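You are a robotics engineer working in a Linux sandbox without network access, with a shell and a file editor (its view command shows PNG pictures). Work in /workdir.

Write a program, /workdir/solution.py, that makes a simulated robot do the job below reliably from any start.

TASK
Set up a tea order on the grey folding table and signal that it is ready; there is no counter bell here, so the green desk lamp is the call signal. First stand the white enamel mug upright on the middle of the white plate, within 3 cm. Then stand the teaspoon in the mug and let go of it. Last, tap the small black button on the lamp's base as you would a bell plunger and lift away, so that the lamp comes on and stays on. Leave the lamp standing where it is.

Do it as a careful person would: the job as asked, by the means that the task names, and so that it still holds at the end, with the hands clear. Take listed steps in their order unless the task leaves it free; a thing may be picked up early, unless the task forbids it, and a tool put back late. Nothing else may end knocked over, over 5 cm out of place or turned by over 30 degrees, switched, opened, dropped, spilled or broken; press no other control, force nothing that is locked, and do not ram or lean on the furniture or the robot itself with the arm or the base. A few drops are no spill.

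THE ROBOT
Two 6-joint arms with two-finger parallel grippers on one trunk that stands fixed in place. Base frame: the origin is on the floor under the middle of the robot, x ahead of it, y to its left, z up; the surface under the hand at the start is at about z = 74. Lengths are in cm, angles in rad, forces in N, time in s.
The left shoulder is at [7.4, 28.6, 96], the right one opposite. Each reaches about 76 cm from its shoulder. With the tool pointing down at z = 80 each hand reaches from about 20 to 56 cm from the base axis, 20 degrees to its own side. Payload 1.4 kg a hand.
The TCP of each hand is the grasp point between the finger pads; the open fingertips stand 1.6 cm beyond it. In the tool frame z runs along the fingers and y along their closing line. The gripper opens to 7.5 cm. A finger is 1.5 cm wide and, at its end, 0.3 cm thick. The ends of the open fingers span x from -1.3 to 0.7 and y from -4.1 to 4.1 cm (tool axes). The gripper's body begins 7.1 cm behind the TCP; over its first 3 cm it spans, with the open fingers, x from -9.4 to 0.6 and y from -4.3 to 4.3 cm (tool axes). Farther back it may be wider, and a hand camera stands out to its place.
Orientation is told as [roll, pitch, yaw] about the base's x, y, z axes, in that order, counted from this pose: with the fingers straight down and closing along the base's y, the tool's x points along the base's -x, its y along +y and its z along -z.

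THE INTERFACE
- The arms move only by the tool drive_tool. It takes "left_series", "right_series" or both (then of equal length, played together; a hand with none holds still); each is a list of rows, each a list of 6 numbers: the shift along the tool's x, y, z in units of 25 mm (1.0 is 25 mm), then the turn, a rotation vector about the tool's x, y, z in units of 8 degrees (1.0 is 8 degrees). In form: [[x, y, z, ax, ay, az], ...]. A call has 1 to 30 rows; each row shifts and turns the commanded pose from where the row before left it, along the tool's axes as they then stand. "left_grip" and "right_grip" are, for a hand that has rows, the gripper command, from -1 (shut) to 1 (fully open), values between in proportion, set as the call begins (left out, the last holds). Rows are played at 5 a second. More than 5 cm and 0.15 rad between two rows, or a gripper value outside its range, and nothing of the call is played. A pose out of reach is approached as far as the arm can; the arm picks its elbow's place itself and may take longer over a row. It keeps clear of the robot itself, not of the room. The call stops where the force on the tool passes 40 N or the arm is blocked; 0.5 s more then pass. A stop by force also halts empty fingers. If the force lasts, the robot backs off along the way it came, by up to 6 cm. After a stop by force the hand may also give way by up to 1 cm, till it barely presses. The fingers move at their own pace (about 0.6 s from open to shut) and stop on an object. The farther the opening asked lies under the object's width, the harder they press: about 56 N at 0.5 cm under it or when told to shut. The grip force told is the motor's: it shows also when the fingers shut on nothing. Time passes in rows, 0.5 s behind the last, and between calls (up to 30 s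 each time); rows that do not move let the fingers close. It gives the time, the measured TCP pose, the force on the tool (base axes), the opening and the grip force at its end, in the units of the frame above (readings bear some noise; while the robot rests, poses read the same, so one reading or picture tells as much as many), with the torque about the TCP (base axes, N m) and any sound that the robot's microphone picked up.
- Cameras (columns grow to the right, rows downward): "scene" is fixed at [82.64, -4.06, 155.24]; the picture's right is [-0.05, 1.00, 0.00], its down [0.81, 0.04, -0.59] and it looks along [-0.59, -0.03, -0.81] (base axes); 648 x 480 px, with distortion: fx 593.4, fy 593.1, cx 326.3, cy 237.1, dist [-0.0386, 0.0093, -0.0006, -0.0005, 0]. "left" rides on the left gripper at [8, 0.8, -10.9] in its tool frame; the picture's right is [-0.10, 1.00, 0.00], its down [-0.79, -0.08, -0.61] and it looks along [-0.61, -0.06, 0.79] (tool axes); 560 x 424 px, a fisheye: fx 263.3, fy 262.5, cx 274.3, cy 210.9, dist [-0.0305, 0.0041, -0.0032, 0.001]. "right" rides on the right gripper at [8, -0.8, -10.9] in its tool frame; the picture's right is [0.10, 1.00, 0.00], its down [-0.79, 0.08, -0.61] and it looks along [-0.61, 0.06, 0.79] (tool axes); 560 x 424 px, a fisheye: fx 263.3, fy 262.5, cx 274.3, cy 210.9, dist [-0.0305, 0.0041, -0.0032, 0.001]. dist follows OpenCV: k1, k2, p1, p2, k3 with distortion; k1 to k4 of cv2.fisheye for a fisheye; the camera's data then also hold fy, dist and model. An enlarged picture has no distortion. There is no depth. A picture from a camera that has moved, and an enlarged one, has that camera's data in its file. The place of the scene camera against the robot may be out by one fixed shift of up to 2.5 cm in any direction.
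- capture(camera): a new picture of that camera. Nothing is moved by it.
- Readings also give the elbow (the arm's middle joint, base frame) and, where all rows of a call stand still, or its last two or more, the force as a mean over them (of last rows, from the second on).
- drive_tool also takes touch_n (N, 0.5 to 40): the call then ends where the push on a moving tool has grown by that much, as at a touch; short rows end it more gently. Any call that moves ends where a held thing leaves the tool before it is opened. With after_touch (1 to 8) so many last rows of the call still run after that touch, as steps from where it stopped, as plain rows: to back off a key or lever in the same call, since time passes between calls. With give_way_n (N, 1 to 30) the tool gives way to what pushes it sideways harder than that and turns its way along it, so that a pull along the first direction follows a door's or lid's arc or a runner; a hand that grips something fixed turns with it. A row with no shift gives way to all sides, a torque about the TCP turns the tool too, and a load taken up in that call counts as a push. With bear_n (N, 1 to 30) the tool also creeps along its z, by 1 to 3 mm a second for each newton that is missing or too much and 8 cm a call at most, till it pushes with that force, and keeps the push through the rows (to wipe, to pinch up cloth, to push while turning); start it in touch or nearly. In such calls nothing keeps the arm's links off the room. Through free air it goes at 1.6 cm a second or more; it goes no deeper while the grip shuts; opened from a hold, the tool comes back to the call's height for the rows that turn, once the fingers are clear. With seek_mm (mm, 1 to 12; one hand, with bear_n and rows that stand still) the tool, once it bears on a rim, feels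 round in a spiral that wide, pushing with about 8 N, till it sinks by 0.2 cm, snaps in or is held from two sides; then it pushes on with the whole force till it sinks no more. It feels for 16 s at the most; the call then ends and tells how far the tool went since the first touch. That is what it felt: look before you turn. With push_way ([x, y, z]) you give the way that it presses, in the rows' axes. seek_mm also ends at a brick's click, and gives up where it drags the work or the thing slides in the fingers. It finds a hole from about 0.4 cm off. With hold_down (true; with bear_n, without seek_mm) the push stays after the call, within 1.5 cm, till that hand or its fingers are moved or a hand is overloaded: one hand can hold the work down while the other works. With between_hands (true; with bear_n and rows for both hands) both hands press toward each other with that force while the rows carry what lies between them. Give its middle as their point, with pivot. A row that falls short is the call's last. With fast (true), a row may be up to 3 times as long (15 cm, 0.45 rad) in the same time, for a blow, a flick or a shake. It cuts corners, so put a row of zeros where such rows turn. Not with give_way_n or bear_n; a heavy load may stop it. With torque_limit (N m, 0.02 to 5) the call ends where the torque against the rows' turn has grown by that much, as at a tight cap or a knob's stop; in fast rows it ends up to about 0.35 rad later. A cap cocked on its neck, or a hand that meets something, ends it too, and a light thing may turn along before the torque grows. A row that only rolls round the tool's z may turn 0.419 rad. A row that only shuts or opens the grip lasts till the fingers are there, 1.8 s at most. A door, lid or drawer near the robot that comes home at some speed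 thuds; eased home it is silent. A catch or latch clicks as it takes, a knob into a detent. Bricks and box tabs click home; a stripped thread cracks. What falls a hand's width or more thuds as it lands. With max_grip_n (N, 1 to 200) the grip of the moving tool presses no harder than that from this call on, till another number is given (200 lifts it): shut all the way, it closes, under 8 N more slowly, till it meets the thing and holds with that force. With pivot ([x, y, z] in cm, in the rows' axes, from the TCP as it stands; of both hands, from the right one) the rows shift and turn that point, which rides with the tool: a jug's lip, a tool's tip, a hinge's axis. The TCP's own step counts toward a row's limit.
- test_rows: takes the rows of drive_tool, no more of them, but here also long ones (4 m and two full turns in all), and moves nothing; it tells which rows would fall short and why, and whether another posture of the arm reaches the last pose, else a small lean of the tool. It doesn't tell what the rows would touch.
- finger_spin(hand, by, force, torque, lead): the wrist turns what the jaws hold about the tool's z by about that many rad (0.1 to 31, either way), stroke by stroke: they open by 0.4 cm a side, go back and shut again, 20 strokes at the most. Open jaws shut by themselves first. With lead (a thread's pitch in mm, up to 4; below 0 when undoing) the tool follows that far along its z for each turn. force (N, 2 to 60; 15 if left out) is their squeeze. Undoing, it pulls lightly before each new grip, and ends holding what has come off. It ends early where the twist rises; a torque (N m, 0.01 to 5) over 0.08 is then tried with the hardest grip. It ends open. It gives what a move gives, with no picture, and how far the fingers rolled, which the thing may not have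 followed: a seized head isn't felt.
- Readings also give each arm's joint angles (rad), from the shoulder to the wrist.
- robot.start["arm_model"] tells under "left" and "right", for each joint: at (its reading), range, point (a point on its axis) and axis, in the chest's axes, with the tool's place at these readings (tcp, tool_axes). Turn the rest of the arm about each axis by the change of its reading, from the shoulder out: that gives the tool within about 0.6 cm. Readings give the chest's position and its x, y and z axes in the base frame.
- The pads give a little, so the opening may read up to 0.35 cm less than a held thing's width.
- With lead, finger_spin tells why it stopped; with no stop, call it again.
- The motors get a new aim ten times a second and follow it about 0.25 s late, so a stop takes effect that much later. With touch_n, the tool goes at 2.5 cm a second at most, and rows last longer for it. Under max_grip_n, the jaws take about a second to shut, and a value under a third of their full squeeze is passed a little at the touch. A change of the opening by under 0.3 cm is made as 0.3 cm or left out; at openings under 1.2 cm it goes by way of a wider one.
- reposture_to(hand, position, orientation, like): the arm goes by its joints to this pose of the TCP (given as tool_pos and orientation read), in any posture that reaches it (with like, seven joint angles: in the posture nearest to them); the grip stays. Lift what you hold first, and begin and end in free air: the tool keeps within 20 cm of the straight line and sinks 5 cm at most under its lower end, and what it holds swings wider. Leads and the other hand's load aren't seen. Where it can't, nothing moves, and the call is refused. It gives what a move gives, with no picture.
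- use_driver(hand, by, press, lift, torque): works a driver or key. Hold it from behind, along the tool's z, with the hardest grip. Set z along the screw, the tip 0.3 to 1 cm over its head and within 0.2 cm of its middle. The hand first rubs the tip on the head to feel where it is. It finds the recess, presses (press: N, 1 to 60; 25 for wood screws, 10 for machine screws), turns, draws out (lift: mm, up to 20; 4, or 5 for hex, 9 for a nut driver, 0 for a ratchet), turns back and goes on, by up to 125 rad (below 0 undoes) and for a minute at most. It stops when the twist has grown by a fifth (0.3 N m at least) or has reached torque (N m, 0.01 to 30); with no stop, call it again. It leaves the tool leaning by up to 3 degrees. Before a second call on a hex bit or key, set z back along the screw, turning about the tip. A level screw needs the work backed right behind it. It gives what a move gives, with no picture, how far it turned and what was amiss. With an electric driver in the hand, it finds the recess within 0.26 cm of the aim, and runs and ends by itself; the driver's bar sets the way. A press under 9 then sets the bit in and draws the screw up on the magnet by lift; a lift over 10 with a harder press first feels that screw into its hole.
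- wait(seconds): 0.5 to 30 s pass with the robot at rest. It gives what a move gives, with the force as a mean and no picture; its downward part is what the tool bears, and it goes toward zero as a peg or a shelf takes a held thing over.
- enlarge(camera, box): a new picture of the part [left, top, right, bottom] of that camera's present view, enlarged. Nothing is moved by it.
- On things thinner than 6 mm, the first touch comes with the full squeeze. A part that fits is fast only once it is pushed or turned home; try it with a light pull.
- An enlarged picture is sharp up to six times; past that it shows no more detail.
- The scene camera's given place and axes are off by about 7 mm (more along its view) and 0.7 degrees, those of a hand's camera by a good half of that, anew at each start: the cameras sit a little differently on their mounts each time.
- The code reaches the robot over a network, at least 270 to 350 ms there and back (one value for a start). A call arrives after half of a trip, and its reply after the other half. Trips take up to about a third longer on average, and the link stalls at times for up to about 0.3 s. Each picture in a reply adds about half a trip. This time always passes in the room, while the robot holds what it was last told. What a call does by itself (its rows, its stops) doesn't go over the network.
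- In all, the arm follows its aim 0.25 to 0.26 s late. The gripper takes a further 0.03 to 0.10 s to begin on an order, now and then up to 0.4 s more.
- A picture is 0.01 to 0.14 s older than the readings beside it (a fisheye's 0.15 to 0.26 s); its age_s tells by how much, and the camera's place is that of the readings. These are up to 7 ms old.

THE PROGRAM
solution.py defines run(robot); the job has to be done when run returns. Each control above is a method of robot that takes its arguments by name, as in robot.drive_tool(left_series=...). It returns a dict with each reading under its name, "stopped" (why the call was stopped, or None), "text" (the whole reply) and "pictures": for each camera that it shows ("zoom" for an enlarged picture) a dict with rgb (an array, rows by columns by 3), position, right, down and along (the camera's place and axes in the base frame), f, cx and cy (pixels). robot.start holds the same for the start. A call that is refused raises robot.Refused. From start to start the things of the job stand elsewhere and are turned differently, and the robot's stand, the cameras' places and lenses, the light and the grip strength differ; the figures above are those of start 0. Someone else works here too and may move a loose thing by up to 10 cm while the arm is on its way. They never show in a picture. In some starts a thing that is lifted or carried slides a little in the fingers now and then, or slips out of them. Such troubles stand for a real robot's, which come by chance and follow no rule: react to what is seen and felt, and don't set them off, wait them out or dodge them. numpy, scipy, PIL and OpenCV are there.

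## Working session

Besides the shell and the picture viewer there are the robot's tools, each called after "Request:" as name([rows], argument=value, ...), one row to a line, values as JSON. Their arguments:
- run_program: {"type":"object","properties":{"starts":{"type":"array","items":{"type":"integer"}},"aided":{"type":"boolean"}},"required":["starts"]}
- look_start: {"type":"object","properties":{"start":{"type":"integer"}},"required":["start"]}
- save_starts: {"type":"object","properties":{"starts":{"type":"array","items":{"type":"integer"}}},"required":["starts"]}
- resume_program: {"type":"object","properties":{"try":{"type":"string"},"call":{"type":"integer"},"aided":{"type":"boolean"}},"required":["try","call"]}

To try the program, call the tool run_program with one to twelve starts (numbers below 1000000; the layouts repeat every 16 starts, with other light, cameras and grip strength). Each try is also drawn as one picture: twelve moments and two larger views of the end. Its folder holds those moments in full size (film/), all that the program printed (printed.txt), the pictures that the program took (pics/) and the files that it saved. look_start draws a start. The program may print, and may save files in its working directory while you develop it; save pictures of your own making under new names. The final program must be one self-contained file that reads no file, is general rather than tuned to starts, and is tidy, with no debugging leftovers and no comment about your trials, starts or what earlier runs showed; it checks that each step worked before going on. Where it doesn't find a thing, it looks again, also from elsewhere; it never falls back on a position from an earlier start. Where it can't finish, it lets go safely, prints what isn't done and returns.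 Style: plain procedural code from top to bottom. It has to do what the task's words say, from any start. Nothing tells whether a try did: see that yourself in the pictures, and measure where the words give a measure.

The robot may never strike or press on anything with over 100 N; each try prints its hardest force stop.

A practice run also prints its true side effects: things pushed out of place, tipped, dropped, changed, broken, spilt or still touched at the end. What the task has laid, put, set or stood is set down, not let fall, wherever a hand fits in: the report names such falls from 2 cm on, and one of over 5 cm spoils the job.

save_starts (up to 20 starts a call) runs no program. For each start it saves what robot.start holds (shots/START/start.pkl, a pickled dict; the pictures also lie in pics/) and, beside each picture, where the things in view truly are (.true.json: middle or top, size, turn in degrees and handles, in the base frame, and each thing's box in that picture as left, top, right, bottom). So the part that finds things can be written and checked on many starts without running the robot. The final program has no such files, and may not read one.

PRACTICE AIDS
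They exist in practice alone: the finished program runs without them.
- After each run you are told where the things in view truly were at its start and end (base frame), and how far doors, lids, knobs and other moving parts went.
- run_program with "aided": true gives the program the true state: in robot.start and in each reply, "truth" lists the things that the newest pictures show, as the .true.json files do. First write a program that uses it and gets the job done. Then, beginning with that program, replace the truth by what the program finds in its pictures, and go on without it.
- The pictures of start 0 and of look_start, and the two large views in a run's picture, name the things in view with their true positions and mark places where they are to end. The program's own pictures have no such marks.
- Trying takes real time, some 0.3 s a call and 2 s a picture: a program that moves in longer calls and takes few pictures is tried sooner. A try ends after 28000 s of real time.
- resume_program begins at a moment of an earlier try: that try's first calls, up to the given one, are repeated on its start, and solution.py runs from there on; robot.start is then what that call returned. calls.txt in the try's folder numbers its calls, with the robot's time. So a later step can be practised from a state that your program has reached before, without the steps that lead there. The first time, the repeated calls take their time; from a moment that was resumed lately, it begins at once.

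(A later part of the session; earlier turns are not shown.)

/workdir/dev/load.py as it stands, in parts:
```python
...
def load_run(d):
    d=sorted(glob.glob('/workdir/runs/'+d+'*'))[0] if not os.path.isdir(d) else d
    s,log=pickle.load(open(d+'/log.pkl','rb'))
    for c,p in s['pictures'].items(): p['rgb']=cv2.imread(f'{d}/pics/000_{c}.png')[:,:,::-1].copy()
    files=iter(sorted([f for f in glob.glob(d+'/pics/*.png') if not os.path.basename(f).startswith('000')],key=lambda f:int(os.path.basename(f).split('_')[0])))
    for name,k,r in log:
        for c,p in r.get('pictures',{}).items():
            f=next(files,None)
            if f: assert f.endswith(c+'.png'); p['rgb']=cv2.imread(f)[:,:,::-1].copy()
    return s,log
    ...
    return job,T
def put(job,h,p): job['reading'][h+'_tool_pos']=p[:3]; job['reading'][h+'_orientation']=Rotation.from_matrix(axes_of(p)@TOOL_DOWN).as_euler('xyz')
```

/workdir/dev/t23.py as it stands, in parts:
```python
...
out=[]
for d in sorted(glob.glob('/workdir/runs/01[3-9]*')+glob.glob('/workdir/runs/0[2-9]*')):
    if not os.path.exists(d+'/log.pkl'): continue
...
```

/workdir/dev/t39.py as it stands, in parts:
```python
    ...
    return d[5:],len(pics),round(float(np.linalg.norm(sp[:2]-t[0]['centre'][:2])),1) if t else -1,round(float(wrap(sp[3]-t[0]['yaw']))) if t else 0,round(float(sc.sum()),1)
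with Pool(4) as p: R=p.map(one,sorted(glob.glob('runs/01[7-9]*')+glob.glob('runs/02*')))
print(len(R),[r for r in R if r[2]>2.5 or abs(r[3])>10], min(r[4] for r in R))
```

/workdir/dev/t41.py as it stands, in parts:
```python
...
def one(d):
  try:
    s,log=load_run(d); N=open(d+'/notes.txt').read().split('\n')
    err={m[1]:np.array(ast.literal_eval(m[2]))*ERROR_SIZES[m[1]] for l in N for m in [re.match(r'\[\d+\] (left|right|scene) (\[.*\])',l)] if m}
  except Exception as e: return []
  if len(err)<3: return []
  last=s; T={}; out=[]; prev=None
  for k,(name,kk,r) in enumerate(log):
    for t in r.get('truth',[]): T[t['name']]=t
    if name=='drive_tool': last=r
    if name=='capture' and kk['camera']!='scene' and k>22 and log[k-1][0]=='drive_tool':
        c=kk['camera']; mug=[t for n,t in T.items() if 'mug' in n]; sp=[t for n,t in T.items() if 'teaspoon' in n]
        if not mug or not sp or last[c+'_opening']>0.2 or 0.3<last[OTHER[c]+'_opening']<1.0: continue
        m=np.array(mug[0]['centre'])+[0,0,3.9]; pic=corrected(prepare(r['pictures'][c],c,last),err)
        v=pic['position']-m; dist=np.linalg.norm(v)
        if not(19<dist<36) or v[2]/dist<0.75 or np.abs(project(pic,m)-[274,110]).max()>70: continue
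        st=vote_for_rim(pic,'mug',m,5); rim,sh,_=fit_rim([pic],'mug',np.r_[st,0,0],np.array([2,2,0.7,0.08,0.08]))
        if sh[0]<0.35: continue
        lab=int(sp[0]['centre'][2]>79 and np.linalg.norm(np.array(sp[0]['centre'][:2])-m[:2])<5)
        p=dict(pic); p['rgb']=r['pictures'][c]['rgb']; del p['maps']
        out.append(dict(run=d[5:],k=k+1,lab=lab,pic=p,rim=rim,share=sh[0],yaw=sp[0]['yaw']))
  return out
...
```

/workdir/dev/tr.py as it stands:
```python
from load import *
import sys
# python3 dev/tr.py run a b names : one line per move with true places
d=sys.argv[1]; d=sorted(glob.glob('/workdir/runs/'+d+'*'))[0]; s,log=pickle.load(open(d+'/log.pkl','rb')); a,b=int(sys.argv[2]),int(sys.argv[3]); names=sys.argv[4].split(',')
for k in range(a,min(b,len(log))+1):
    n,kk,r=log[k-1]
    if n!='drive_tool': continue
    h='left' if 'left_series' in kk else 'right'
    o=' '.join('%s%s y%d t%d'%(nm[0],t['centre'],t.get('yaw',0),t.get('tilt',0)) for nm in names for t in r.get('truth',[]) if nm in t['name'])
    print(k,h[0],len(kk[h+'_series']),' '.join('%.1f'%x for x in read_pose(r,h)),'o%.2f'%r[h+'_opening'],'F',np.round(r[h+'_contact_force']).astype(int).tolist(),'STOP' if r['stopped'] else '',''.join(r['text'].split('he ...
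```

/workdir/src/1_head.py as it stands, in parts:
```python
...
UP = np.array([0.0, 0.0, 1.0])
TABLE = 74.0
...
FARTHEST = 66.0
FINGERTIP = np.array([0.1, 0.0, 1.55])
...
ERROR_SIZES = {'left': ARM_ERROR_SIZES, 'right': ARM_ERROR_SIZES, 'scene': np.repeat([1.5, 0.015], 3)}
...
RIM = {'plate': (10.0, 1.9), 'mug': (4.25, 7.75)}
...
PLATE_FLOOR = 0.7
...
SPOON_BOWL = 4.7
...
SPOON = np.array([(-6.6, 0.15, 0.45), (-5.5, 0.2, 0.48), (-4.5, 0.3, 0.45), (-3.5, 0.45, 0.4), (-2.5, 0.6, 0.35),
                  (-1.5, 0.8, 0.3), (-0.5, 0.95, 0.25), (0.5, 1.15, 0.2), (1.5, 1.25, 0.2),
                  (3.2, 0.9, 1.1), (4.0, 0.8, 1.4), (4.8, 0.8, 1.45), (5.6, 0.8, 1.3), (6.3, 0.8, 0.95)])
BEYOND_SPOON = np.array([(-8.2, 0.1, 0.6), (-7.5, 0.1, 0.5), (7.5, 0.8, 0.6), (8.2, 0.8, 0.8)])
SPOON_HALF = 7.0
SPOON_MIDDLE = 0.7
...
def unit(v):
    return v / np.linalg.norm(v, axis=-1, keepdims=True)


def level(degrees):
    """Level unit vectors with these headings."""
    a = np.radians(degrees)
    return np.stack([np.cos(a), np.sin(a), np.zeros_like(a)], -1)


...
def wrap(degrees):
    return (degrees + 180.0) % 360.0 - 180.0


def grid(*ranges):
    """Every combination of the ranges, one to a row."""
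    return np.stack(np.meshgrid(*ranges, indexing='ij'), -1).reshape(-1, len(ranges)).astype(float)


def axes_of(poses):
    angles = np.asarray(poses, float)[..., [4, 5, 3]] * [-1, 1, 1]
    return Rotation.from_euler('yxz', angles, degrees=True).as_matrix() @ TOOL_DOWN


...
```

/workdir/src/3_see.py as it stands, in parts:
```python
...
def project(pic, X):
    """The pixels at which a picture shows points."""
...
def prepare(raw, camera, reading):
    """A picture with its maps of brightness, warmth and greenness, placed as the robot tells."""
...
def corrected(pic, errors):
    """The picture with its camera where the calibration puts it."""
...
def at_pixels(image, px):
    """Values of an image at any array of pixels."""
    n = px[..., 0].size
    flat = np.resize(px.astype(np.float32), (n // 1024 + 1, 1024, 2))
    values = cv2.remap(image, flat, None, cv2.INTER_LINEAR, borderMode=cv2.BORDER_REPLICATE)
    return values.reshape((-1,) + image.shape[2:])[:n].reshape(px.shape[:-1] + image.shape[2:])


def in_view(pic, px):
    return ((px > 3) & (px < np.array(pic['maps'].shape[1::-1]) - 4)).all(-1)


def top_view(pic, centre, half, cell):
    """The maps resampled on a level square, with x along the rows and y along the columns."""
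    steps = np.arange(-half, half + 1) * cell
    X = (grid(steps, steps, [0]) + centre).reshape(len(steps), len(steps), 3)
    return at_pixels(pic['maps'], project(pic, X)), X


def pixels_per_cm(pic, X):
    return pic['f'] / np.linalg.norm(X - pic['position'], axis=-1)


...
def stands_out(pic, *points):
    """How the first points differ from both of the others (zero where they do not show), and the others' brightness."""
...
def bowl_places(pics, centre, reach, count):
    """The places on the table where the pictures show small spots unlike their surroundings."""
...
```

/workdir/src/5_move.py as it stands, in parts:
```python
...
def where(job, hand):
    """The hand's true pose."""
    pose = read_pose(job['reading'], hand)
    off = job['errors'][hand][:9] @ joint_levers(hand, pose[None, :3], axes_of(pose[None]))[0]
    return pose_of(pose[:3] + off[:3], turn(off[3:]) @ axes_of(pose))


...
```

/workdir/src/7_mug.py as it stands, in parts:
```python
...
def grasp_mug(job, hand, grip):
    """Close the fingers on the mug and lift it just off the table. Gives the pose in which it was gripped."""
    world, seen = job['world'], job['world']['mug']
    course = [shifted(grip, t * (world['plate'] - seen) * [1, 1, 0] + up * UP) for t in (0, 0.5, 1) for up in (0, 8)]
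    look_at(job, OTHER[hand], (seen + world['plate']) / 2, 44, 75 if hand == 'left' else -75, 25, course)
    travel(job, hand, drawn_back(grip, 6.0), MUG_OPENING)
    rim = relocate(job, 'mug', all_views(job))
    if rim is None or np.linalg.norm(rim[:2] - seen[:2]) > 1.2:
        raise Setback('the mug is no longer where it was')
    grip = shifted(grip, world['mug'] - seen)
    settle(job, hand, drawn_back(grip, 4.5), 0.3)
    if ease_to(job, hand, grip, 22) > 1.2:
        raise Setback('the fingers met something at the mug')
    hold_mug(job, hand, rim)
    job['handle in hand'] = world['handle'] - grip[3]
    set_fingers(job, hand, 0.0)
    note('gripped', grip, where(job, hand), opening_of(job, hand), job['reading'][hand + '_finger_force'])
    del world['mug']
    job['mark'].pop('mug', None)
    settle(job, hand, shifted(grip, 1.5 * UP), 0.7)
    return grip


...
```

View /workdir/pics/a.png

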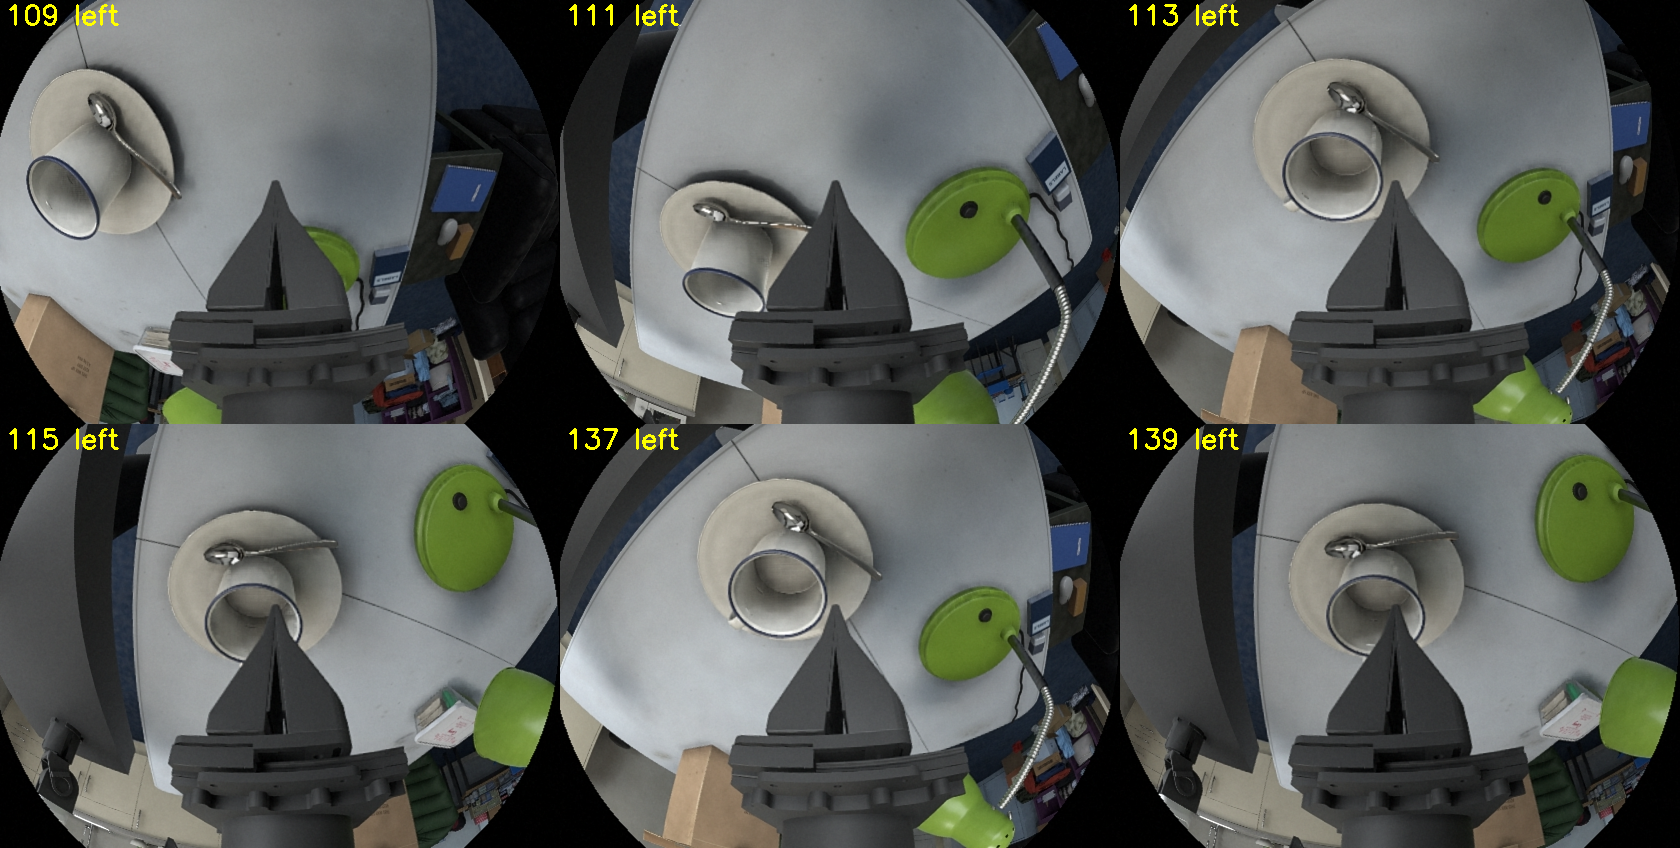

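```bash
cd /workdir && cat > dev/t44.py <<'E'
# collects pairs of views in search of the lying spoon, with true places
from load import *
import re,ast
from multiprocessing import Pool
def one(d):
  try:
    s,log=load_run(d); N=open(d+'/notes.txt').read().split('\n')
    err={m[1]:np.array(ast.literal_eval(m[2]))*ERROR_SIZES[m[1]] for l in N for m in [re.match(r'\[\d+\] (left|right|scene) (\[.*\])',l)] if m}
  except Exception as e: return []
  if len(err)<3 or 'truth' not in s: return []
  ks={int(m[1]):ast.literal_eval(m[2]) for l in N for m in [re.match(r'\[(\d+)\] spoon (\[.*?\])',l)] if m}
  last=s; T={t['name']:t for t in s['truth']}; out=[]; caps=[]
  get=lambda n:[t for k,t in T.items() if n in k][0]
  for k,(name,kk,r) in enumerate(log):
    for t in r.get('truth',[]): T[t['name']]=t
    if name=='drive_tool': last=r
    if name=='capture' and kk['camera']!='scene': caps.append((r['pictures'][kk['camera']],kk['camera'],last))
    if k+1 in ks and caps[-1][1]==caps[-2][1]:
        pics=[corrected(prepare(*c),err) for c in caps[-2:]]
        ms=[m for l in N for m in [re.match(r'\[(\d+)\] mug stands (\[.*?\]) (\[.*?\])',l)] if m and int(m[1])<k]
        if not ms: continue
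        mug,plate=(np.array(ast.literal_eval(ms[-1][i])) for i in (2,3))
        if 'off' not in T: off=plate[:2]-get('plate')['centre'][:2]; T['off']=0; p0=np.array(get('plate')['centre'][:2])
        mv=np.r_[np.array(get('plate')['centre'][:2])-p0,0]
        sp=get('teaspoon'); true=np.r_[sp['centre'][:2]+off,sp['centre'][2],sp['yaw'],sp.get('tilt',0)]
        P=[]
        for p,c in zip(pics,caps[-2:]):
            p=dict(p,rgb=c[0]['rgb']); del p['maps']; P.append(p)
        out.append(dict(run=d[6:].replace('start',''),k=k+1,pics=P,mug=mug+mv,plate=plate+mv,true=true,found=ks[k+1]))
  return out
with Pool(2) as p: R=sum(p.map(one,sorted(glob.glob('runs/01[7-9]*')+glob.glob('runs/02*'))),[])
pickle.dump(R,open('dev/spoonviews.pkl','wb'))
import collections
C=collections.Counter((r['run'],round(float(np.linalg.norm(r['true'][:2]-r['plate'][:2]))),float(r['true'][2]),int(r['true'][4])) for r in R)
print(len(R),[(k,v) for k,v in C.items() if k[1]<17])
E
python3 dev/t44.py
```

```text
241 [(('21_51', 11, 74.7, 18), 3), (('22_64', 11, 74.7, 13), 13), (('22_66', 6, 76.3, 20), 55), (('22_67', 8, 76.7, 22), 5), (('22_67', 15, 74.7, 18), 1), (('22_69', 12, 74.7, 5), 5), (('22_71', 13, 74.7, 5), 1), (('22_71', 12, 74.7, 13), 1), (('22_74', 14, 74.8, 176), 2), (('23_64', 6, 76.0, 16), 2), (('23_64', 11, 74.7, 18), 2), (('23_64', 5, 75.9, 15), 1), (('23_66', 6, 76.0, 14), 16), (('23_66', 11, 74.7, 13), 1), (('23_66', 13, 74.7, 5), 1), (('23_66', 13, 74.7, 13), 1), (('23_66', 4, 80.5, 54), 11), (('23_66', 3, 80.2, 49), 11), (('23_67', 6, 76.0, 14), 25), (('23_67', 10, 75.9, 13), 1), (('23_67', 15, 74.7, 13), 2), (('23_70', 7, 76.0, 8), 3), (('23_70', 11, 74.7, 0), 1), (('23_70', 15, 74.7, 0), 2)]
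```

```bash
cd /workdir && cat > dev/t45.py <<'E'
from load import *
from multiprocessing import Pool
import collections
R=pickle.load(open('dev/spoonviews.pkl','rb'))
def maps(p):
    log = np.log(cv2.GaussianBlur(p['rgb'].astype(np.float32), (0, 0), 0.7) + 8)
    red, green, blue = log[..., 0], log[..., 1], log[..., 2]
    return dict(p,maps=np.dstack([log.mean(2), red - blue, green - (red + blue) / 2]))
OPT=set(sys.argv[1:])
def ground(world,X):
    return TABLE+np.interp(np.linalg.norm(X[...,:2]-world['plate'][:2],axis=-1),[6.2,9.9,10.2],[PLATE_FLOOR,RIM['plate'][1],0])
def resting(world,spoons):
    way=level(spoons[:,3]); pl=SPOON[:9,0]
    bowl=ground(world,spoons[:,:3]+SPOON_BOWL*way)
    under=ground(world,spoons[:,None,:3]+pl[:,None]*way[:,None])-(SPOON[:9,1]-0.15)
    slope=((bowl[:,None]-under)/(SPOON_BOWL-pl)).min(1)
    along=unit(way+slope[:,None]*UP)
    return np.c_[spoons[:,:2],bowl-slope*SPOON_BOWL+SPOON_MIDDLE],along,np.cross(along,level(spoons[:,3]+90))
def scores_(pics,world,centres,along,face):
    place, height, half_width = np.vstack([SPOON, BEYOND_SPOON]).T
    spine = centres[:, None] + place[:, None] * along[:, None] + (height[:, None] - SPOON_MIDDLE) * face[:, None]
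    beyond = np.abs(place) > SPOON_HALF
    bowl, handle = (place > 2) & ~beyond, (place < 2) & ~beyond
    scores = []
    onp=np.linalg.norm(spine[...,:2]-world['plate'][:2],axis=-1)<10
    for pic in pics:
        across = unit(np.cross(spine - pic['position'], along[:, None]))
        facing = np.abs((across * np.cross(face, along)[:, None]).sum(-1))
        width = (half_width * np.maximum(facing, 0.3))[..., None]
        side = (width + np.maximum(0.3, 2.5 / pixels_per_cm(pic, spine))[..., None]) * across
        on = spine + np.array([-0.6, 0, 0.6])[:, None, None, None] * width * across
        apart, beside = stands_out(pic, on, spine + side, spine - side)
        warm=apart[...,1]*(np.where(onp,-1,1) if 'sign' in OPT else 1)
        if 'abs' in OPT: warm=np.abs(warm)
        clear = np.clip(np.abs(apart[..., 0]) / 0.5 + np.maximum(warm, 0) / 0.15, 0, 1)
        if 'mask' in OPT:
            ray=pic['position']-spine; t=np.array([0.1,0.4,0.7,1.0])[:,None,None,None]*((world['mug'][2]-spine[...,2])/ray[...,2])[...,None]
            clear=clear*(np.linalg.norm((spine+t*ray-world['mug'])[...,:2],axis=-1).min(0)>4.3)
        ends = 1 - 0.7 * clear[..., beyond].max(0).mean(1)
        uneven = np.abs(beside - np.median(beside, 1, keepdims=True)).mean(1)
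        plain=np.clip((beside.mean(1) - pic['light'] + 1.2) / 0.5, 0, 1) / (1 + (uneven / (0.45 if 'even' in OPT else 0.3)) ** 2)
        s=np.sqrt(clear[..., bowl].mean((0, 2)) * clear[..., handle].mean((0, 2))) * ends*plain
        if 'tex' in OPT:
            tx=at_pixels(pic['tex'],project(pic,on[:,:,bowl]))
            s=s*(0.4+0.6*np.minimum(tx/0.05,1).mean((0,2)))
        scores.append(s)
    return np.array(scores)
def lying(pics,world,spoons): return scores_(pics,world,*resting(world,spoons))
def refine(pics,world,spoon):
    for step in (0.5, 0.25, 0.12):
        around = np.arange(-2, 3) * step
        tries = grid(1.5 * around, around, 7 * around)
        spoons = spoon + np.c_[tries[:, :1] * level(spoon[3]) + tries[:, 1:2] * level(spoon[3] + 90), tries[:, 2]]
        scores = lying(pics, world,spoons)
        best = (scores ** 2).sum(0).argmax()
        spoon = spoons[best]
    return spoon, scores[:, best]
def one(r):
    pics=[maps(p) for p in r['pics']]; world=dict(plate=r['plate'],mug=r['mug']); found=[]
    for p in pics:
        b=p['maps'][...,0]; p['tex']=cv2.GaussianBlur(np.abs(b-cv2.medianBlur(b,5)),(0,0),1.5)*2
    cen=np.r_[r['plate'][:2] if r['near'] else r['true'][:2],TABLE+1.2]
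    for bowl in bowl_places(pics, cen, 18, 10):
        tries = grid([-0.6, 0, 0.6], [-0.6, 0, 0.6], [0], np.arange(-180, 180, 4))
        spoons = np.c_[bowl + tries[:, :3] - SPOON_BOWL * level(tries[:, 3]), tries[:, 3]]
        spoon = spoons[(lying(pics,world, spoons) ** 2).sum(0).argmax()]
        found += [refine(pics,world, spoon), refine(pics,world, spoon + [0, 0, 0, 180])]
    if 'each' in OPT:
        found=[(s,np.array([lying([p],world,s+np.c_[grid(*[np.linspace(-.3,.3,5)]*2),np.zeros((25,2))]).max() for p in pics])) for s,_ in found]
    ok=lambda s:r['true'][2]<79 and np.linalg.norm(s[:2]-r['true'][:2])<2.0 and abs(wrap(s[3]-r['true'][3]))<15
    g=max([f for f in found if ok(f[0])],key=lambda f:f[1].sum(),default=(None,np.zeros(2))); b=max([f for f in found if not ok(f[0])],key=lambda f:f[1].sum())
    return g,b
if __name__=='__main__':
    G=collections.defaultdict(list)
    for r in R:
        d=np.linalg.norm(r['true'][:2]-r['plate'][:2]); r['near']=d<17
        if np.linalg.norm(np.array(r['found'][:2])-r['true'][:2])>12 and not r['near']: continue
        key=(r['run'],round(float(d)),float(r['true'][2])) if r['near'] else ('table',0,0)
        G[key].append(r)
    G={k:v[::max(1,len(v)//(30 if k[0]=='table' else 6))] for k,v in G.items()}
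    with Pool(2) as p: res={k:p.map(one,v) for k,v in G.items()}
    for k,v in res.items():
        t=np.array([g[1].sum() for g,b in v]); f=np.array([b[1].sum() for g,b in v])
        if k[0]=='table': print('table true',np.round(np.percentile(t,[0,10,50]),2),'false',np.round(np.percentile(f,[50,90,100]),2),'lost',(f>t).sum())
        else: print(*k,'T',*['%d'%(100*x) for x in t],'F',*['%d'%(100*x) for x in f],end=' | ')
    print()
E
time python3 dev/t45.py; python3 dev/t45.py sign mask
```

```text
table true [0.   0.44 0.72] false [0.56 0.79 0.85] lost 3
21_51 11 74.7 T 90 88 67 F 58 53 42 | 22_64 11 74.7 T 66 41 0 0 36 0 0 F 46 54 48 4 43 47 0 | 22_66 6 76.3 T 0 0 46 0 0 0 0 F 55 35 57 58 49 54 43 | 22_67 17 74.7 T 64 120 F 57 58 | 22_67 8 76.7 T 54 49 47 66 104 F 36 43 34 47 61 | 22_67 15 74.7 T 127 F 63 | 22_69 12 74.7 T 0 0 0 77 127 F 48 54 61 63 74 | 22_71 13 74.7 T 144 F 66 | 22_71 12 74.7 T 138 F 71 | 22_74 14 74.8 T 69 91 F 53 80 | 23_64 6 76.0 T 0 108 F 33 71 | 23_64 11 74.7 T 45 86 F 64 66 | 23_64 5 75.9 T 60 F 56 | 23_66 6 76.0 T 0 56 0 0 0 57 0 0 F 62 54 58 56 63 50 59 58 | 23_66 11 74.7 T 101 F 60 | 23_66 13 74.7 T 147 127 F 84 83 | 23_66 4 80.5 T 0 0 0 0 0 0 0 0 0 0 0 F 65 51 50 77 42 39 39 38 34 37 57 | 23_66 3 80.2 T 0 0 0 0 0 0 0 0 0 0 0 F 59 59 49 59 55 52 56 61 45 66 56 | 23_67 6 76.0 T 38 57 55 55 56 54 59 F 50 50 47 46 48 50 49 | 23_67 10 75.9 T 73 F 57 | 23_67 15 74.7 T 126 114 F 67 60 | 23_70 7 76.0 T 49 65 61 F 46 54 52 | 23_70 11 74.7 T 72 F 43 | 23_70 15 74.7 T 90 135 F 47 72 | 
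table true [0.   0.44 0.72] false [0.56 0.79 0.85] lost 3
21_51 11 74.7 T 90 88 67 F 58 55 41 | 22_64 11 74.7 T 66 41 0 0 36 0 0 F 46 53 48 4 43 47 0 | 22_66 6 76.3 T 0 0 46 0 0 0 0 F 54 34 49 58 49 51 43 | 22_67 17 74.7 T 64 120 F 42 58 | 22_67 8 76.7 T 60 0 38 61 103 F 30 52 27 47 61 | 22_67 15 74.7 T 127 F 63 | 22_69 12 74.7 T 0 0 0 77 127 F 39 54 62 62 74 | 22_71 13 74.7 T 144 F 66 | 22_71 12 74.7 T 138 F 71 | 22_74 14 74.8 T 69 91 F 41 80 | 23_64 6 76.0 T 0 99 F 33 62 | 23_64 11 74.7 T 46 86 F 64 66 | 23_64 5 75.9 T 47 F 48 | 23_66 6 76.0 T 0 67 0 0 0 63 0 0 F 62 55 58 58 63 53 59 58 | 23_66 11 74.7 T 101 F 60 | 23_66 13 74.7 T 147 127 F 84 83 | 23_66 4 80.5 T 0 0 0 0 0 0 0 0 0 0 0 F 65 51 53 72 58 37 32 38 26 32 57 | 23_66 3 80.2 T 0 0 0 0 0 0 0 0 0 0 0 F 59 61 49 59 58 52 56 61 45 66 60 | 23_67 6 76.0 T 37 56 54 55 51 56 59 F 48 52 44 46 49 49 51 | 23_67 10 75.9 T 75 F 60 | 23_67 15 74.7 T 126 114 F 67 60 | 23_70 7 76.0 T 50 71 63 F 43 54 61 | 23_70 11 74.7 T 72 F 43 | 23_70 15 74.7 T 90 135 F 52 72 | 
real	0m27.990s
user	0m44.015s
sys	0m1.069s
```

```bash
cd /workdir && cat > dev/t46.py <<'E'
from t45 import *
ims=[]; seen=collections.Counter()
for r in R:
    d=np.linalg.norm(r['true'][:2]-r['plate'][:2]); key=(r['run'],round(d)); 
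    if d<12 and r['true'][2]<79:
        seen[key]+=1
        if seen[key]!=(2 if key[0] in('23_66','23_67','22_66','22_64') and key[1] in (6,11) and key!=('23_66',11) else 1): continue
        w=dict(plate=r['plate'],mug=r['mug']); c,a,f=resting(w,r['true'][None,:4]); print(key,r['k'],np.round(c[0,2]-r['true'][2],1),round(float(np.degrees(np.arcsin(a[0,2])))),r['true'][4],end=' | ')
        for p in r['pics']:
            u,v=project(p,c[0]); M=np.array([[1.6,0,135-1.6*u],[0,1.6,135-1.6*v]]); im=cv2.warpAffine(p['rgb'],M,(270,270))
            for q in project(p,c+SPOON[::3,:1]*a+(SPOON[::3,1:2]-SPOON_MIDDLE)*f): cv2.circle(im,tuple((M@np.r_[q,1]).astype(int).tolist()),1,(255,0,0),-1)
            cv2.putText(im,r['run'],(2,12),0,0.45,(255,255,0),1); ims.append(im)
sheet(ims,6,'pics/a.png',(270,270))
E
python3 dev/t46.py
```

```text
('21_51', 11) 146 0.0 0 18.0 | ('22_64', 11) 130 0.0 0 13.0 | ('22_66', 6) 113 -0.1 3 20.0 | ('22_67', 8) 141 -0.3 0 22.0 | ('22_69', 12) 114 0.0 0 5.0 | ('23_64', 6) 134 -0.2 -5 16.0 | ('23_64', 11) 169 0.0 0 18.0 | ('23_64', 5) 200 -0.0 -1 15.0 | ('23_66', 6) 115 -0.1 -6 14.0 | ('23_66', 11) 216 0.0 0 13.0 | ('23_67', 6) 138 -0.2 -5 14.0 | ('23_67', 10) 295 -0.3 -11 13.0 | ('23_70', 7) 164 -0.2 -5 8.0 | ('23_70', 11) 210 0.0 0 0.0 | 
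```

View /workdir/pics/a.png

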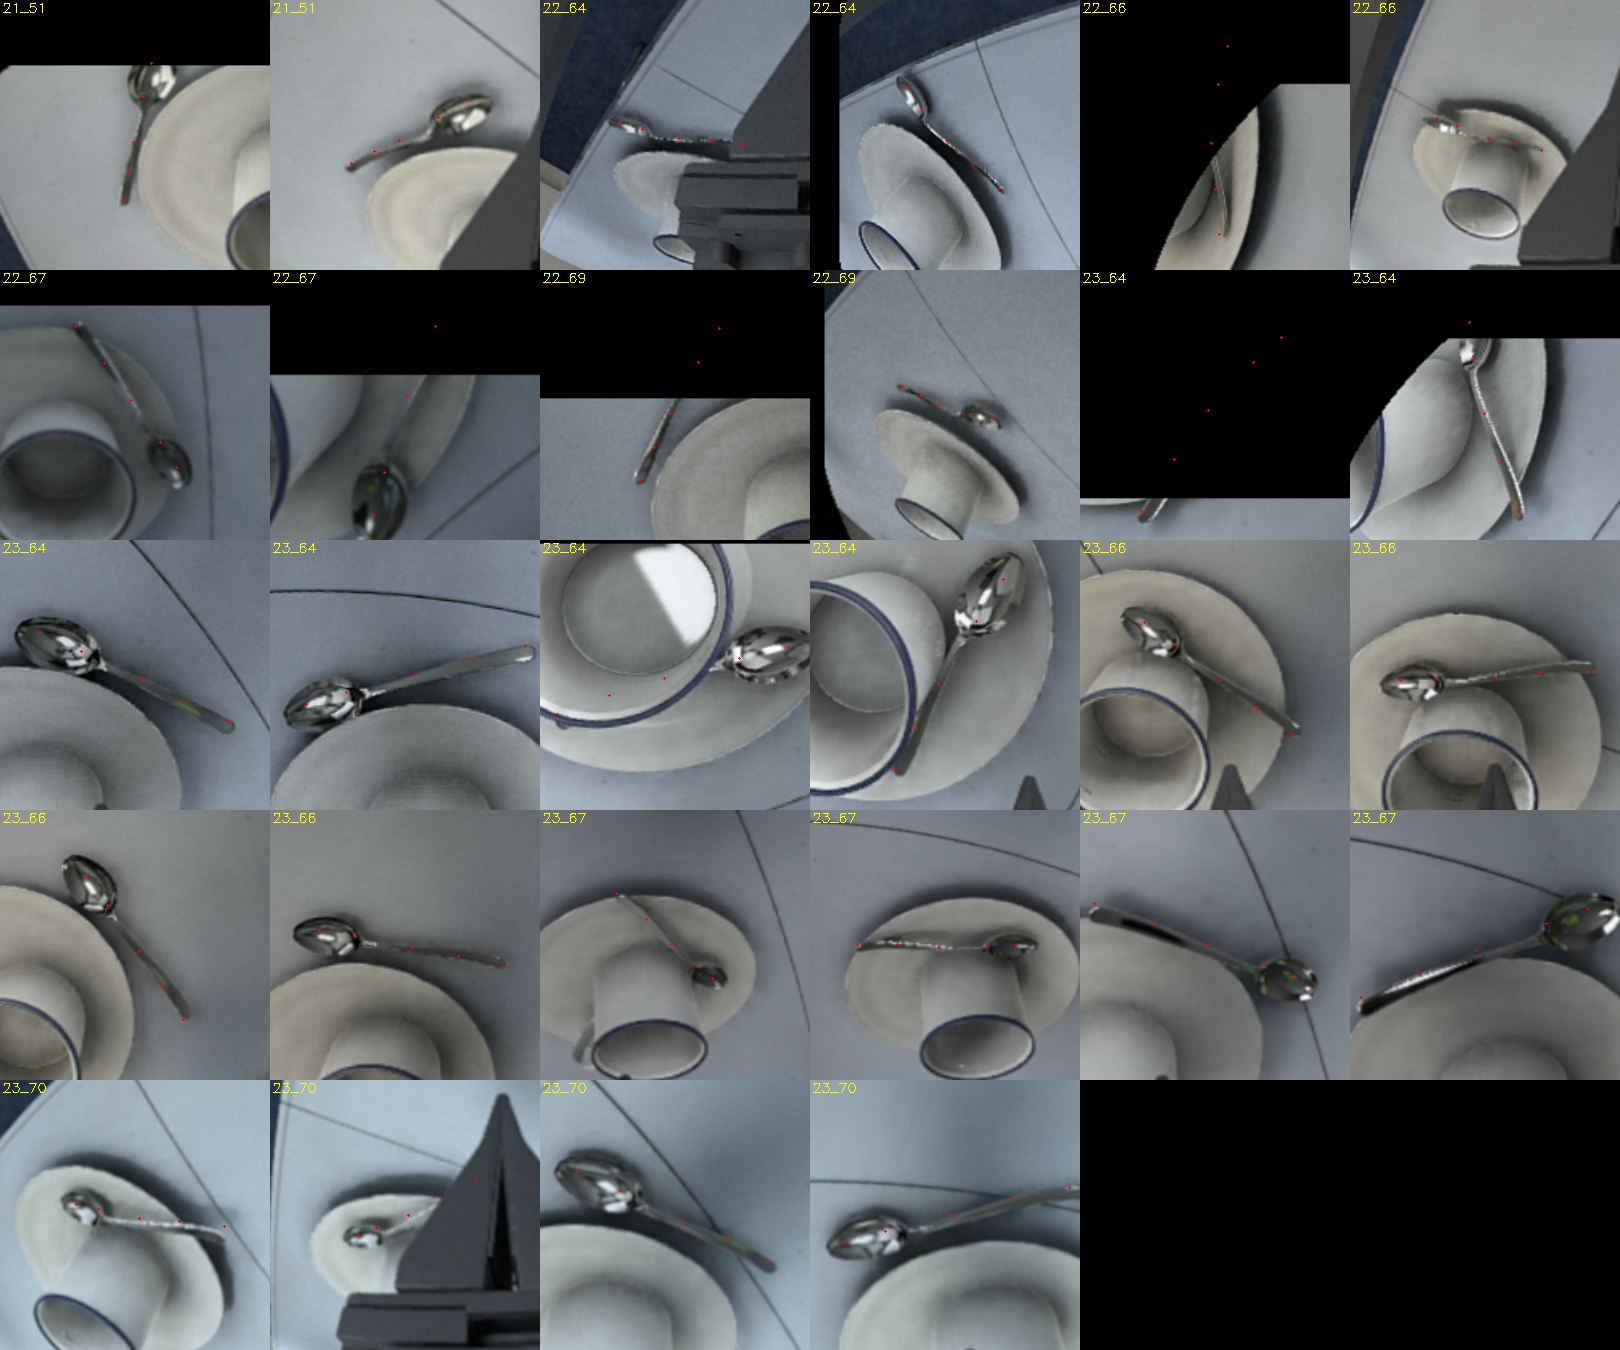

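```bash
cd /workdir && python3 - <<'E'
s=open('dev/t45.py').read()
s=s.replace("""        if 'tex' in OPT:
            tx=at_pixels(pic['tex'],project(pic,on[:,:,bowl]))
            s=s*(0.4+0.6*np.minimum(tx/0.05,1).mean((0,2)))
""","""        if 'tex' in OPT:
            tx=at_pixels(pic['tex'],project(pic,on[:,:,bowl])); ts=np.minimum(*(at_pixels(pic['tex'],project(pic,(spine+1.4*k*side)[:,bowl])) for k in(1,-1)))
            m=np.clip((tx-ts)/TAU,0,1).mean((0,2)); b=clear[..., bowl].mean((0, 2)); h=clear[..., handle].mean((0, 2))
            s=(np.sqrt(m*h) if 'only' in OPT else np.sqrt(np.sqrt(m*b)*h) if 'geo' in OPT else m*np.sqrt(b*h))*ends*plain
""").replace("p['tex']=cv2.GaussianBlur(np.abs(b-cv2.medianBlur(b,5)),(0,0),1.5)*2","p['tex']=np.sqrt(np.maximum(cv2.cornerMinEigenVal(b,BLK),0))")
s=s.replace("OPT=set(sys.argv[1:])","OPT=set(sys.argv[1:]); TAU=float(os.environ.get('TAU',0.03)); BLK=int(os.environ.get('BLK',7))")
s=s.replace("""        else: print(*k,'T',*['%d'%(100*x) for x in t],'F',*['%d'%(100*x) for x in f],end=' | ')
    print()""","""        else: FF+=list(f); TT+=[(k[0],int(100*t.max()),int(100*np.median(t)))]*int(k[2]<79 and k[1]<13)
    print('  near: true (max,median)',' '.join('%s:%d,%d'%x for x in TT),'false',np.round(np.percentile(FF,[50,90,97,100]),2))""").replace("    for k,v in res.items():","    FF=[];TT=[]\n    for k,v in res.items():")
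s=s.replace("        if np.linalg.norm(np.array(r['found']","        if r['true'][2]<79 and not all(in_view(maps(p),project(p,r['true'][:3]+np.array([[-7],[7]])*level(r['true'][3]))).all() for p in r['pics']): continue\n        if np.linalg.norm(np.array(r['found']")
open('dev/t45.py','w').write(s)
E
for o in "" "tex" "tex only" "tex geo" "tex only mask sign"; do echo "== $o"; python3 dev/t45.py $o; done
```

```text
== 
table true [0.   0.46 0.78] false [0.56 0.78 0.86] lost 3
  near: true (max,median) 21_51:88,77 22_64:46,41 22_66:46,37 22_67:104,85 22_69:127,102 22_71:138,138 23_64:86,66 23_64:60,60 23_66:57,0 23_66:101,101 23_67:59,55 23_67:73,73 23_70:61,55 23_70:72,72 false [0.56 0.67 0.78 0.83]
== tex
table true [0.   0.45 0.75] false [0.37 0.47 0.76] lost 2
  near: true (max,median) 21_51:87,77 22_64:46,42 22_66:45,37 22_67:98,79 22_69:124,97 22_71:137,137 23_64:87,82 23_64:59,59 23_66:56,0 23_66:101,101 23_67:57,56 23_67:70,70 23_70:61,55 23_70:72,72 false [0.39 0.53 0.61 0.63]
== tex only
table true [0.   0.5  0.88] false [0.67 0.97 1.03] lost 7
  near: true (max,median) 21_51:92,86 22_64:68,56 22_66:59,51 22_67:125,106 22_69:129,107 22_71:155,155 23_64:106,53 23_64:71,71 23_66:88,0 23_66:121,121 23_67:86,78 23_67:76,76 23_70:83,71 23_70:80,80 false [0.71 0.86 0.96 1.06]
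== tex geo
table true [0.   0.47 0.81] false [0.59 0.81 0.93] lost 5
  near: true (max,median) 21_51:89,79 22_64:48,46 22_66:51,47 22_67:112,94 22_69:127,103 22_71:144,144 23_64:95,47 23_64:65,65 23_66:64,0 23_66:109,109 23_67:71,66 23_67:74,74 23_70:70,62 23_70:75,75 false [0.59 0.73 0.79 0.87]
== tex only mask sign
table true [0.   0.5  0.88] false [0.67 0.97 1.03] lost 7
  near: true (max,median) 21_51:92,86 22_64:69,56 22_66:62,57 22_67:130,110 22_69:129,107 22_71:155,155 23_64:106,87 23_64:58,58 23_66:88,0 23_66:121,121 23_67:85,77 23_67:76,76 23_70:83,71 23_70:80,80 false [0.68 0.86 0.96 1.06]
```

```bash
cd /workdir && python3 - <<'E'
s=open('dev/t45.py').read()
s=s.replace("def one(r):","""def bowls2(pics, centre, reach, count):
    cell, spots = 0.4, 0
    for pic in pics:
        view, X = top_view(dict(pic,maps=np.dstack([pic['maps'],pic['tex']])), centre, int(reach / cell) + 12, cell)
        odd=np.minimum(view[...,3]/TAU,1)
        spot = cv2.GaussianBlur(odd, (0, 0), 2.0) - 1.5 * cv2.GaussianBlur(odd, (0, 0), 7.0)
        light = np.clip((cv2.blur(view[..., 0], (17, 17)) - pic['light'] + 1.2) / 0.6, 0, 1)
        spots += np.maximum(spot, 0) * light * in_view(pic, project(pic, X)) * (cv2.blur(view[..., 2], (9, 9)) < 0.2)
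    spots, X = spots[12:-12, 12:-12], X[12:-12, 12:-12]
    peaks = (spots == cv2.dilate(spots, np.ones((9, 9)))) & (X[..., 0] < FARTHEST)
    return X[peaks][np.argsort(-spots[peaks])[:count]]
if 'b2' in OPT: bowl_places=bowls2
def one(r):""")
open('dev/t45.py','w').write(s)
E
for o in "tex b2" "tex b2 mask" "tex b2 mask even" "tex b2 mask abs even"; do echo "== $o"; python3 dev/t45.py $o; done; for t in 0.05 0.08; do echo == $t; TAU=$t python3 dev/t45.py tex b2 mask even; done;  echo blk5; TAU=0.04 BLK=5 python3 dev/t45.py tex b2 mask even
```

```text
== tex b2
table true [0.   0.42 0.73] false [0.35 0.47 0.76] lost 4
  near: true (max,median) 21_51:88,78 22_64:47,36 22_66:0,0 22_67:100,80 22_69:124,97 22_71:138,138 23_64:88,84 23_64:56,56 23_66:56,25 23_66:103,103 23_67:58,56 23_67:70,70 23_70:60,30 23_70:71,71 false [0.43 0.54 0.6  0.66]
== tex b2 mask
table true [0.   0.42 0.73] false [0.35 0.47 0.76] lost 4
  near: true (max,median) 21_51:88,78 22_64:47,36 22_66:0,0 22_67:91,74 22_69:124,97 22_71:138,138 23_64:88,84 23_64:49,49 23_66:56,25 23_66:103,103 23_67:58,56 23_67:70,70 23_70:60,30 23_70:71,71 false [0.36 0.55 0.6  0.66]
== tex b2 mask even
table true [0.   0.66 0.86] false [0.46 0.56 0.82] lost 3
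  near: true (max,median) 21_51:115,97 22_64:66,63 22_66:0,0 22_67:96,80 22_69:140,107 22_71:152,152 23_64:114,113 23_64:67,67 23_66:79,32 23_66:118,118 23_67:69,64 23_67:88,88 23_70:80,40 23_70:106,106 false [0.45 0.61 0.69 0.73]
== tex b2 mask abs even
table true [0.   0.64 0.82] false [0.46 0.56 0.82] lost 3
  near: true (max,median) 21_51:114,96 22_64:62,53 22_66:0,0 22_67:104,83 22_69:135,105 22_71:150,150 23_64:113,111 23_64:71,71 23_66:85,38 23_66:117,117 23_67:75,72 23_67:87,87 23_70:84,42 23_70:105,105 false [0.48 0.61 0.71 0.77]
== 0.05
table true [0.48 0.64 0.81] false [0.38 0.5  0.75] lost 1
  near: true (max,median) 21_51:114,96 22_64:66,65 22_66:0,0 22_67:93,76 22_69:133,103 22_71:151,151 23_64:109,108 23_64:63,63 23_66:78,72 23_66:117,117 23_67:65,62 23_67:86,86 23_70:78,70 23_70:102,102 false [0.41 0.55 0.59 0.63]
== 0.08
table true [0.41 0.58 0.71] false [0.31 0.47 0.66] lost 1
  near: true (max,median) 21_51:103,89 22_64:65,64 22_66:45,41 22_67:85,65 22_69:122,95 22_71:147,147 23_64:104,102 23_64:54,54 23_66:75,68 23_66:105,105 23_67:59,56 23_67:80,80 23_70:75,67 23_70:93,93 false [0.36 0.51 0.54 0.56]
blk5
table true [0.   0.62 0.8 ] false [0.38 0.49 0.77] lost 2
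  near: true (max,median) 21_51:109,93 22_64:67,65 22_66:0,0 22_67:91,74 22_69:135,104 22_71:151,151 23_64:108,107 23_64:59,59 23_66:77,71 23_66:116,116 23_67:66,63 23_67:83,83 23_70:77,69 23_70:100,100 false [0.4  0.56 0.6  0.67]
```

```bash
cd /workdir && cat > dev/t47.py <<'E'
from load import *
import re,ast
rows=[]
for d in sorted(glob.glob('runs/01[7-9]*')+glob.glob('runs/0[2-9]*')):
    if len(sys.argv)>1 and d[5:8]<sys.argv[1]: continue
    try: s,log=pickle.load(open(d+'/log.pkl','rb')); N=open(d+'/notes.txt').read().split('\n')
    except: continue
    near=None
    for l in N:
        m=re.match(r'\[(\d+)\] near spoon (\[.*?\])',l)
        if m: near=np.array(ast.literal_eval(m[2]))
        m=re.match(r'\[(\d+)\] gripped ([-\d.]+ )?(\[.*?\]) (\[.*?\]) ([\d.]+)$',l)
        if m and near is not None:
            k=int(m[1]); g=np.array(ast.literal_eval(m[3])); w=np.array(ast.literal_eval(m[4])); tip=w[:3]+axes_of(w)@FINGERTIP
            pl=(tip-near[:3])@level(near[3]); h='left' if 'left_series' in log[k-1][1] else 'right'
            T=lambda i:[t for t in log[i][2].get('truth',[]) if 'teaspoon' in t['name']] or [dict(tilt=-1,centre=[0,0,0])]
            end='ok'
            t0=log[k-1][2]['t']
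            for i in range(k,len(log)):
                n,kk,r=log[i]
                if n=='drive_tool' and kk.get(h+'_grip',-1)>-1: break
                if n=='drive_tool' and r[h+'_opening']<0.15: end='SLIP +%d calls %.1fs z%.0f'%(i+1-k,r['t']-t0,r[h+'_tool_pos'][2]); break
            if float(m[5])<0.15: end='EMPTY'
            rows.append((end!='ok',d[6:].replace('start',''),k,'pl%.1f'%pl,'sl%d'%abs(w[4]),'tz%.1f'%(tip[2]-74),'ld',(m[2] or '').strip(),'o',m[5],'F%d'%log[k-1][2][h+'_finger_force'],'tilt',T(k-2)[0].get('tilt'),T(k-1)[0].get('tilt'),T(k)[0].get('tilt'),end)); near=None
ok=[r for r in rows if not r[0]]
print(len(ok),'ok; tilts',' '.join('%s>%s>%s'%r[12:15] for r in ok))
for r in rows:
    if r[0]: print(*r[1:])
E
python3 dev/t47.py
```

```text
27 ok; tilts 5>5>4 0>0>2 0>7>9 0>5>5 0>0>3 22>30>92 0>20>20 13>11>11 0>0>1 13>13>12 18>22>21 176>176>176 0>4>3 5>6>7 0>6>6 5>4>4 0>3>5 16>15>15 0>4>4 5>5>4 13>13>14 0>10>11 14>14>21 13>4>4 0>0>1 13>12>9 13>7>9
21_51 131 pl-2.8 sl26 tz0.3 ld 1.06 o 0.65 F59 tilt 0 3 3 SLIP +2 calls 5.2s z87
21_52 103 pl-3.2 sl25 tz0.3 ld 1.23 o 0.7 F52 tilt 0 0 1 SLIP +2 calls 5.2s z92
22_67 214 pl-5.0 sl25 tz0.2 ld 1.08 o 0.75 F59 tilt 18 19 18 SLIP +2 calls 4.7s z88
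22_71 131 pl-3.2 sl5 tz0.1 ld 1.02 o 0.7 F51 tilt 5 3 13 SLIP +1 calls 2.7s z79
23_64 184 pl-3.2 sl9 tz0.4 ld 1.07 o 0.77 F55 tilt 18 19 18 SLIP +2 calls 4.7s z92
23_64 213 pl-4.9 sl25 tz1.4 ld 1.25 o 0.67 F56 tilt 15 14 14 SLIP +2 calls 6.3s z100
23_66 228 pl-5.6 sl9 tz0.0 ld 1.02 o 0.0 F40 tilt 13 5 5 EMPTY
23_66 253 pl-3.1 sl20 tz0.3 ld 1.06 o 0.72 F52 tilt 5 7 13 SLIP +1 calls 2.7s z79
23_70 222 pl-5.2 sl20 tz0.7 ld 1.15 o 0.81 F59 tilt 0 1 2 SLIP +2 calls 5.4s z92
23_70 255 pl-3.3 sl10 tz-0.1 ld 1.33 o 0.69 F59 tilt 0 4 5 SLIP +2 calls 4.5s z87
```

```bash
cd /workdir && sed -i "s/^print(len(ok).*/print(len(ok),'ok:',' | '.join(' '.join(map(str,r[1:6]))+' o'+r[9] for r in ok))/" dev/t47.py && python3 dev/t47.py | head -1; python3 dev/tr.py 023_start70 220 226 teaspoon | cut -c1-200;  python3 dev/tr.py 023_start70 253 259 teaspoon | cut -c1-200; python3 dev/tr.py 023_start64 183 187 teaspoon | cut -c1-200; ls runs/023_*/pics/*zoom*.png
```

```text
27 ok: 21_52 133 pl-3.3 sl10 tz0.0 o0.68 | 21_61 98 pl-3.1 sl15 tz0.3 o0.7 | 22_64 110 pl-3.2 sl10 tz0.2 o0.69 | 22_66 90 pl-3.2 sl25 tz0.3 o0.72 | 22_67 123 pl-3.2 sl25 tz0.4 o0.72 | 22_67 167 pl-2.5 sl41 tz0.9 o2.58 | 22_69 97 pl-3.0 sl20 tz0.4 o0.7 | 22_69 158 pl-3.0 sl25 tz0.1 o0.67 | 22_71 98 pl-3.3 sl4 tz-0.1 o0.7 | 22_71 158 pl-3.2 sl0 tz-0.1 o0.68 | 22_74 118 pl-1.7 sl26 tz0.3 o0.59 | 22_74 149 pl-3.1 sl25 tz0.4 o0.81 | 22_75 98 pl-3.1 sl25 tz0.3 o0.72 | 22_75 136 pl-3.1 sl25 tz0.1 o0.68 | 22_79 94 pl-3.2 sl25 tz0.3 o0.7 | 22_79 134 pl-3.2 sl20 tz0.2 o0.7 | 23_64 114 pl-2.6 sl26 tz0.2 o0.71 | 23_64 149 pl-1.1 sl25 tz1.4 o0.64 | 23_66 91 pl-3.1 sl25 tz0.2 o0.72 | 23_66 196 pl-2.0 sl20 tz0.9 o0.72 | 23_66 279 pl-4.2 sl20 tz0.2 o0.72 | 23_67 114 pl-3.0 sl25 tz0.4 o0.69 | 23_67 275 pl-3.3 sl24 tz1.8 o0.75 | 23_67 325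 pl-3.1 sl25 tz0.5 o0.69 | 23_70 144 pl-3.2 sl25 tz0.4 o0.72 | 23_70 190 pl-1.2 sl25 tz1.0 o0.6 | 23_70 284 pl-3.4 sl20 tz0.5 o0.66
220 l 1 37.6 -3.4 76.1 23.1 -22.2 1.6 o3.00 F [-2, 1, 3]   t[31.9 -6.1 74.7] y-158 t0
221 l 1 37.6 -3.5 76.1 23.1 -22.1 1.6 o3.00 F [-4, 4, 6]   t[31.9 -6.1 74.7] y-158 t0
222 l 4 37.6 -3.5 76.1 23.1 -22.3 1.6 o0.81 F [-3, 2, 4]   t[31.9 -6.1 74.7] y-157 t1
223 l 7 37.1 -3.1 78.7 23.0 -23.0 3.0 o0.81 F [1, 0, -2]   t[31.5 -5.7 77.2] y-157 t2
224 l 18 38.6 -4.9 91.8 9.5 24.4 1.3 o0.00 F [0, 0, 0] STOP  t[44.3 -3.3 74.7] y-164 t0
225 l 21 27.4 40.1 97.8 1.8 8.6 -1.3 o0.00 F [-2, -2, -2]   t[44.3 -3.3 74.7] y-164 t0
226 r 14 36.5 -13.9 94.9 19.4 3.9 -0.5 o0.00 F [-3, -2, -2]   t[44.3 -3.3 74.7] y-164 t0
253 r 1 47.6 -1.4 76.1 19.7 13.8 -1.1 o3.00 F [-4, -3, 4]   t[44.3 -3.3 74.7] y-164 t0
254 r 1 47.6 -1.3 76.1 19.7 13.9 -1.1 o3.00 F [-1, 0, 5]   t[44.3 -3.3 74.7] y-164 t0
255 r 4 47.6 -1.2 76.1 19.5 14.1 -0.7 o0.69 F [-4, -3, 4]   t[44.7 -3.0 74.7] y-165 t4
256 r 7 47.0 -1.7 78.8 19.6 11.8 -1.3 o0.69 F [2, 2, -2]   t[44.0 -3.4 77.4] y-165 t5
257 r 20 42.5 -1.7 87.3 19.3 12.5 -0.7 o0.00 F [0, 0, 0] STOP  t[46.3 -2.6 74.7] y-163 t13
258 r 21 29.5 -46.1 98.6 6.7 12.1 -4.7 o0.00 F [-4, 2, -2]   t[46.3 -2.6 74.7] y-163 t13
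259 l 22 35.3 -10.2 93.7 -69.1 18.6 -0.9 o0.00 F [-8, 11, -3]   t[46.3 -2.6 74.7] y-163 t13
183 l 1 37.9 -8.0 76.0 16.7 -9.2 -1.8 o3.00 F [3, -4, 5]   t[32.7 -9.4 74.7] y-158 t18
184 l 4 37.9 -8.0 76.0 16.8 -9.3 -1.8 o0.77 F [0, -1, 5]   t[32.6 -9.1 74.7] y-162 t19
185 l 7 37.8 -7.7 79.3 16.8 -9.7 -0.9 o0.76 F [-4, 3, 0]   t[32.5 -9.0 78.0] y-162 t18
186 l 17 31.3 -14.1 92.0 -10.1 23.3 0.3 o0.00 F [0, 0, 0] STOP  t[35.2 -14.8 75.9] y170 t15
187 l 23 28.7 40.4 98.3 -1.4 11.6 1.3 o0.00 F [-2, -2, -1]   t[35.2 -14.8 75.9] y170 t15
runs/023_start66/pics/327_zoom.png
runs/023_start67/pics/376_zoom.png
runs/023_start70/pics/331_zoom.png
```

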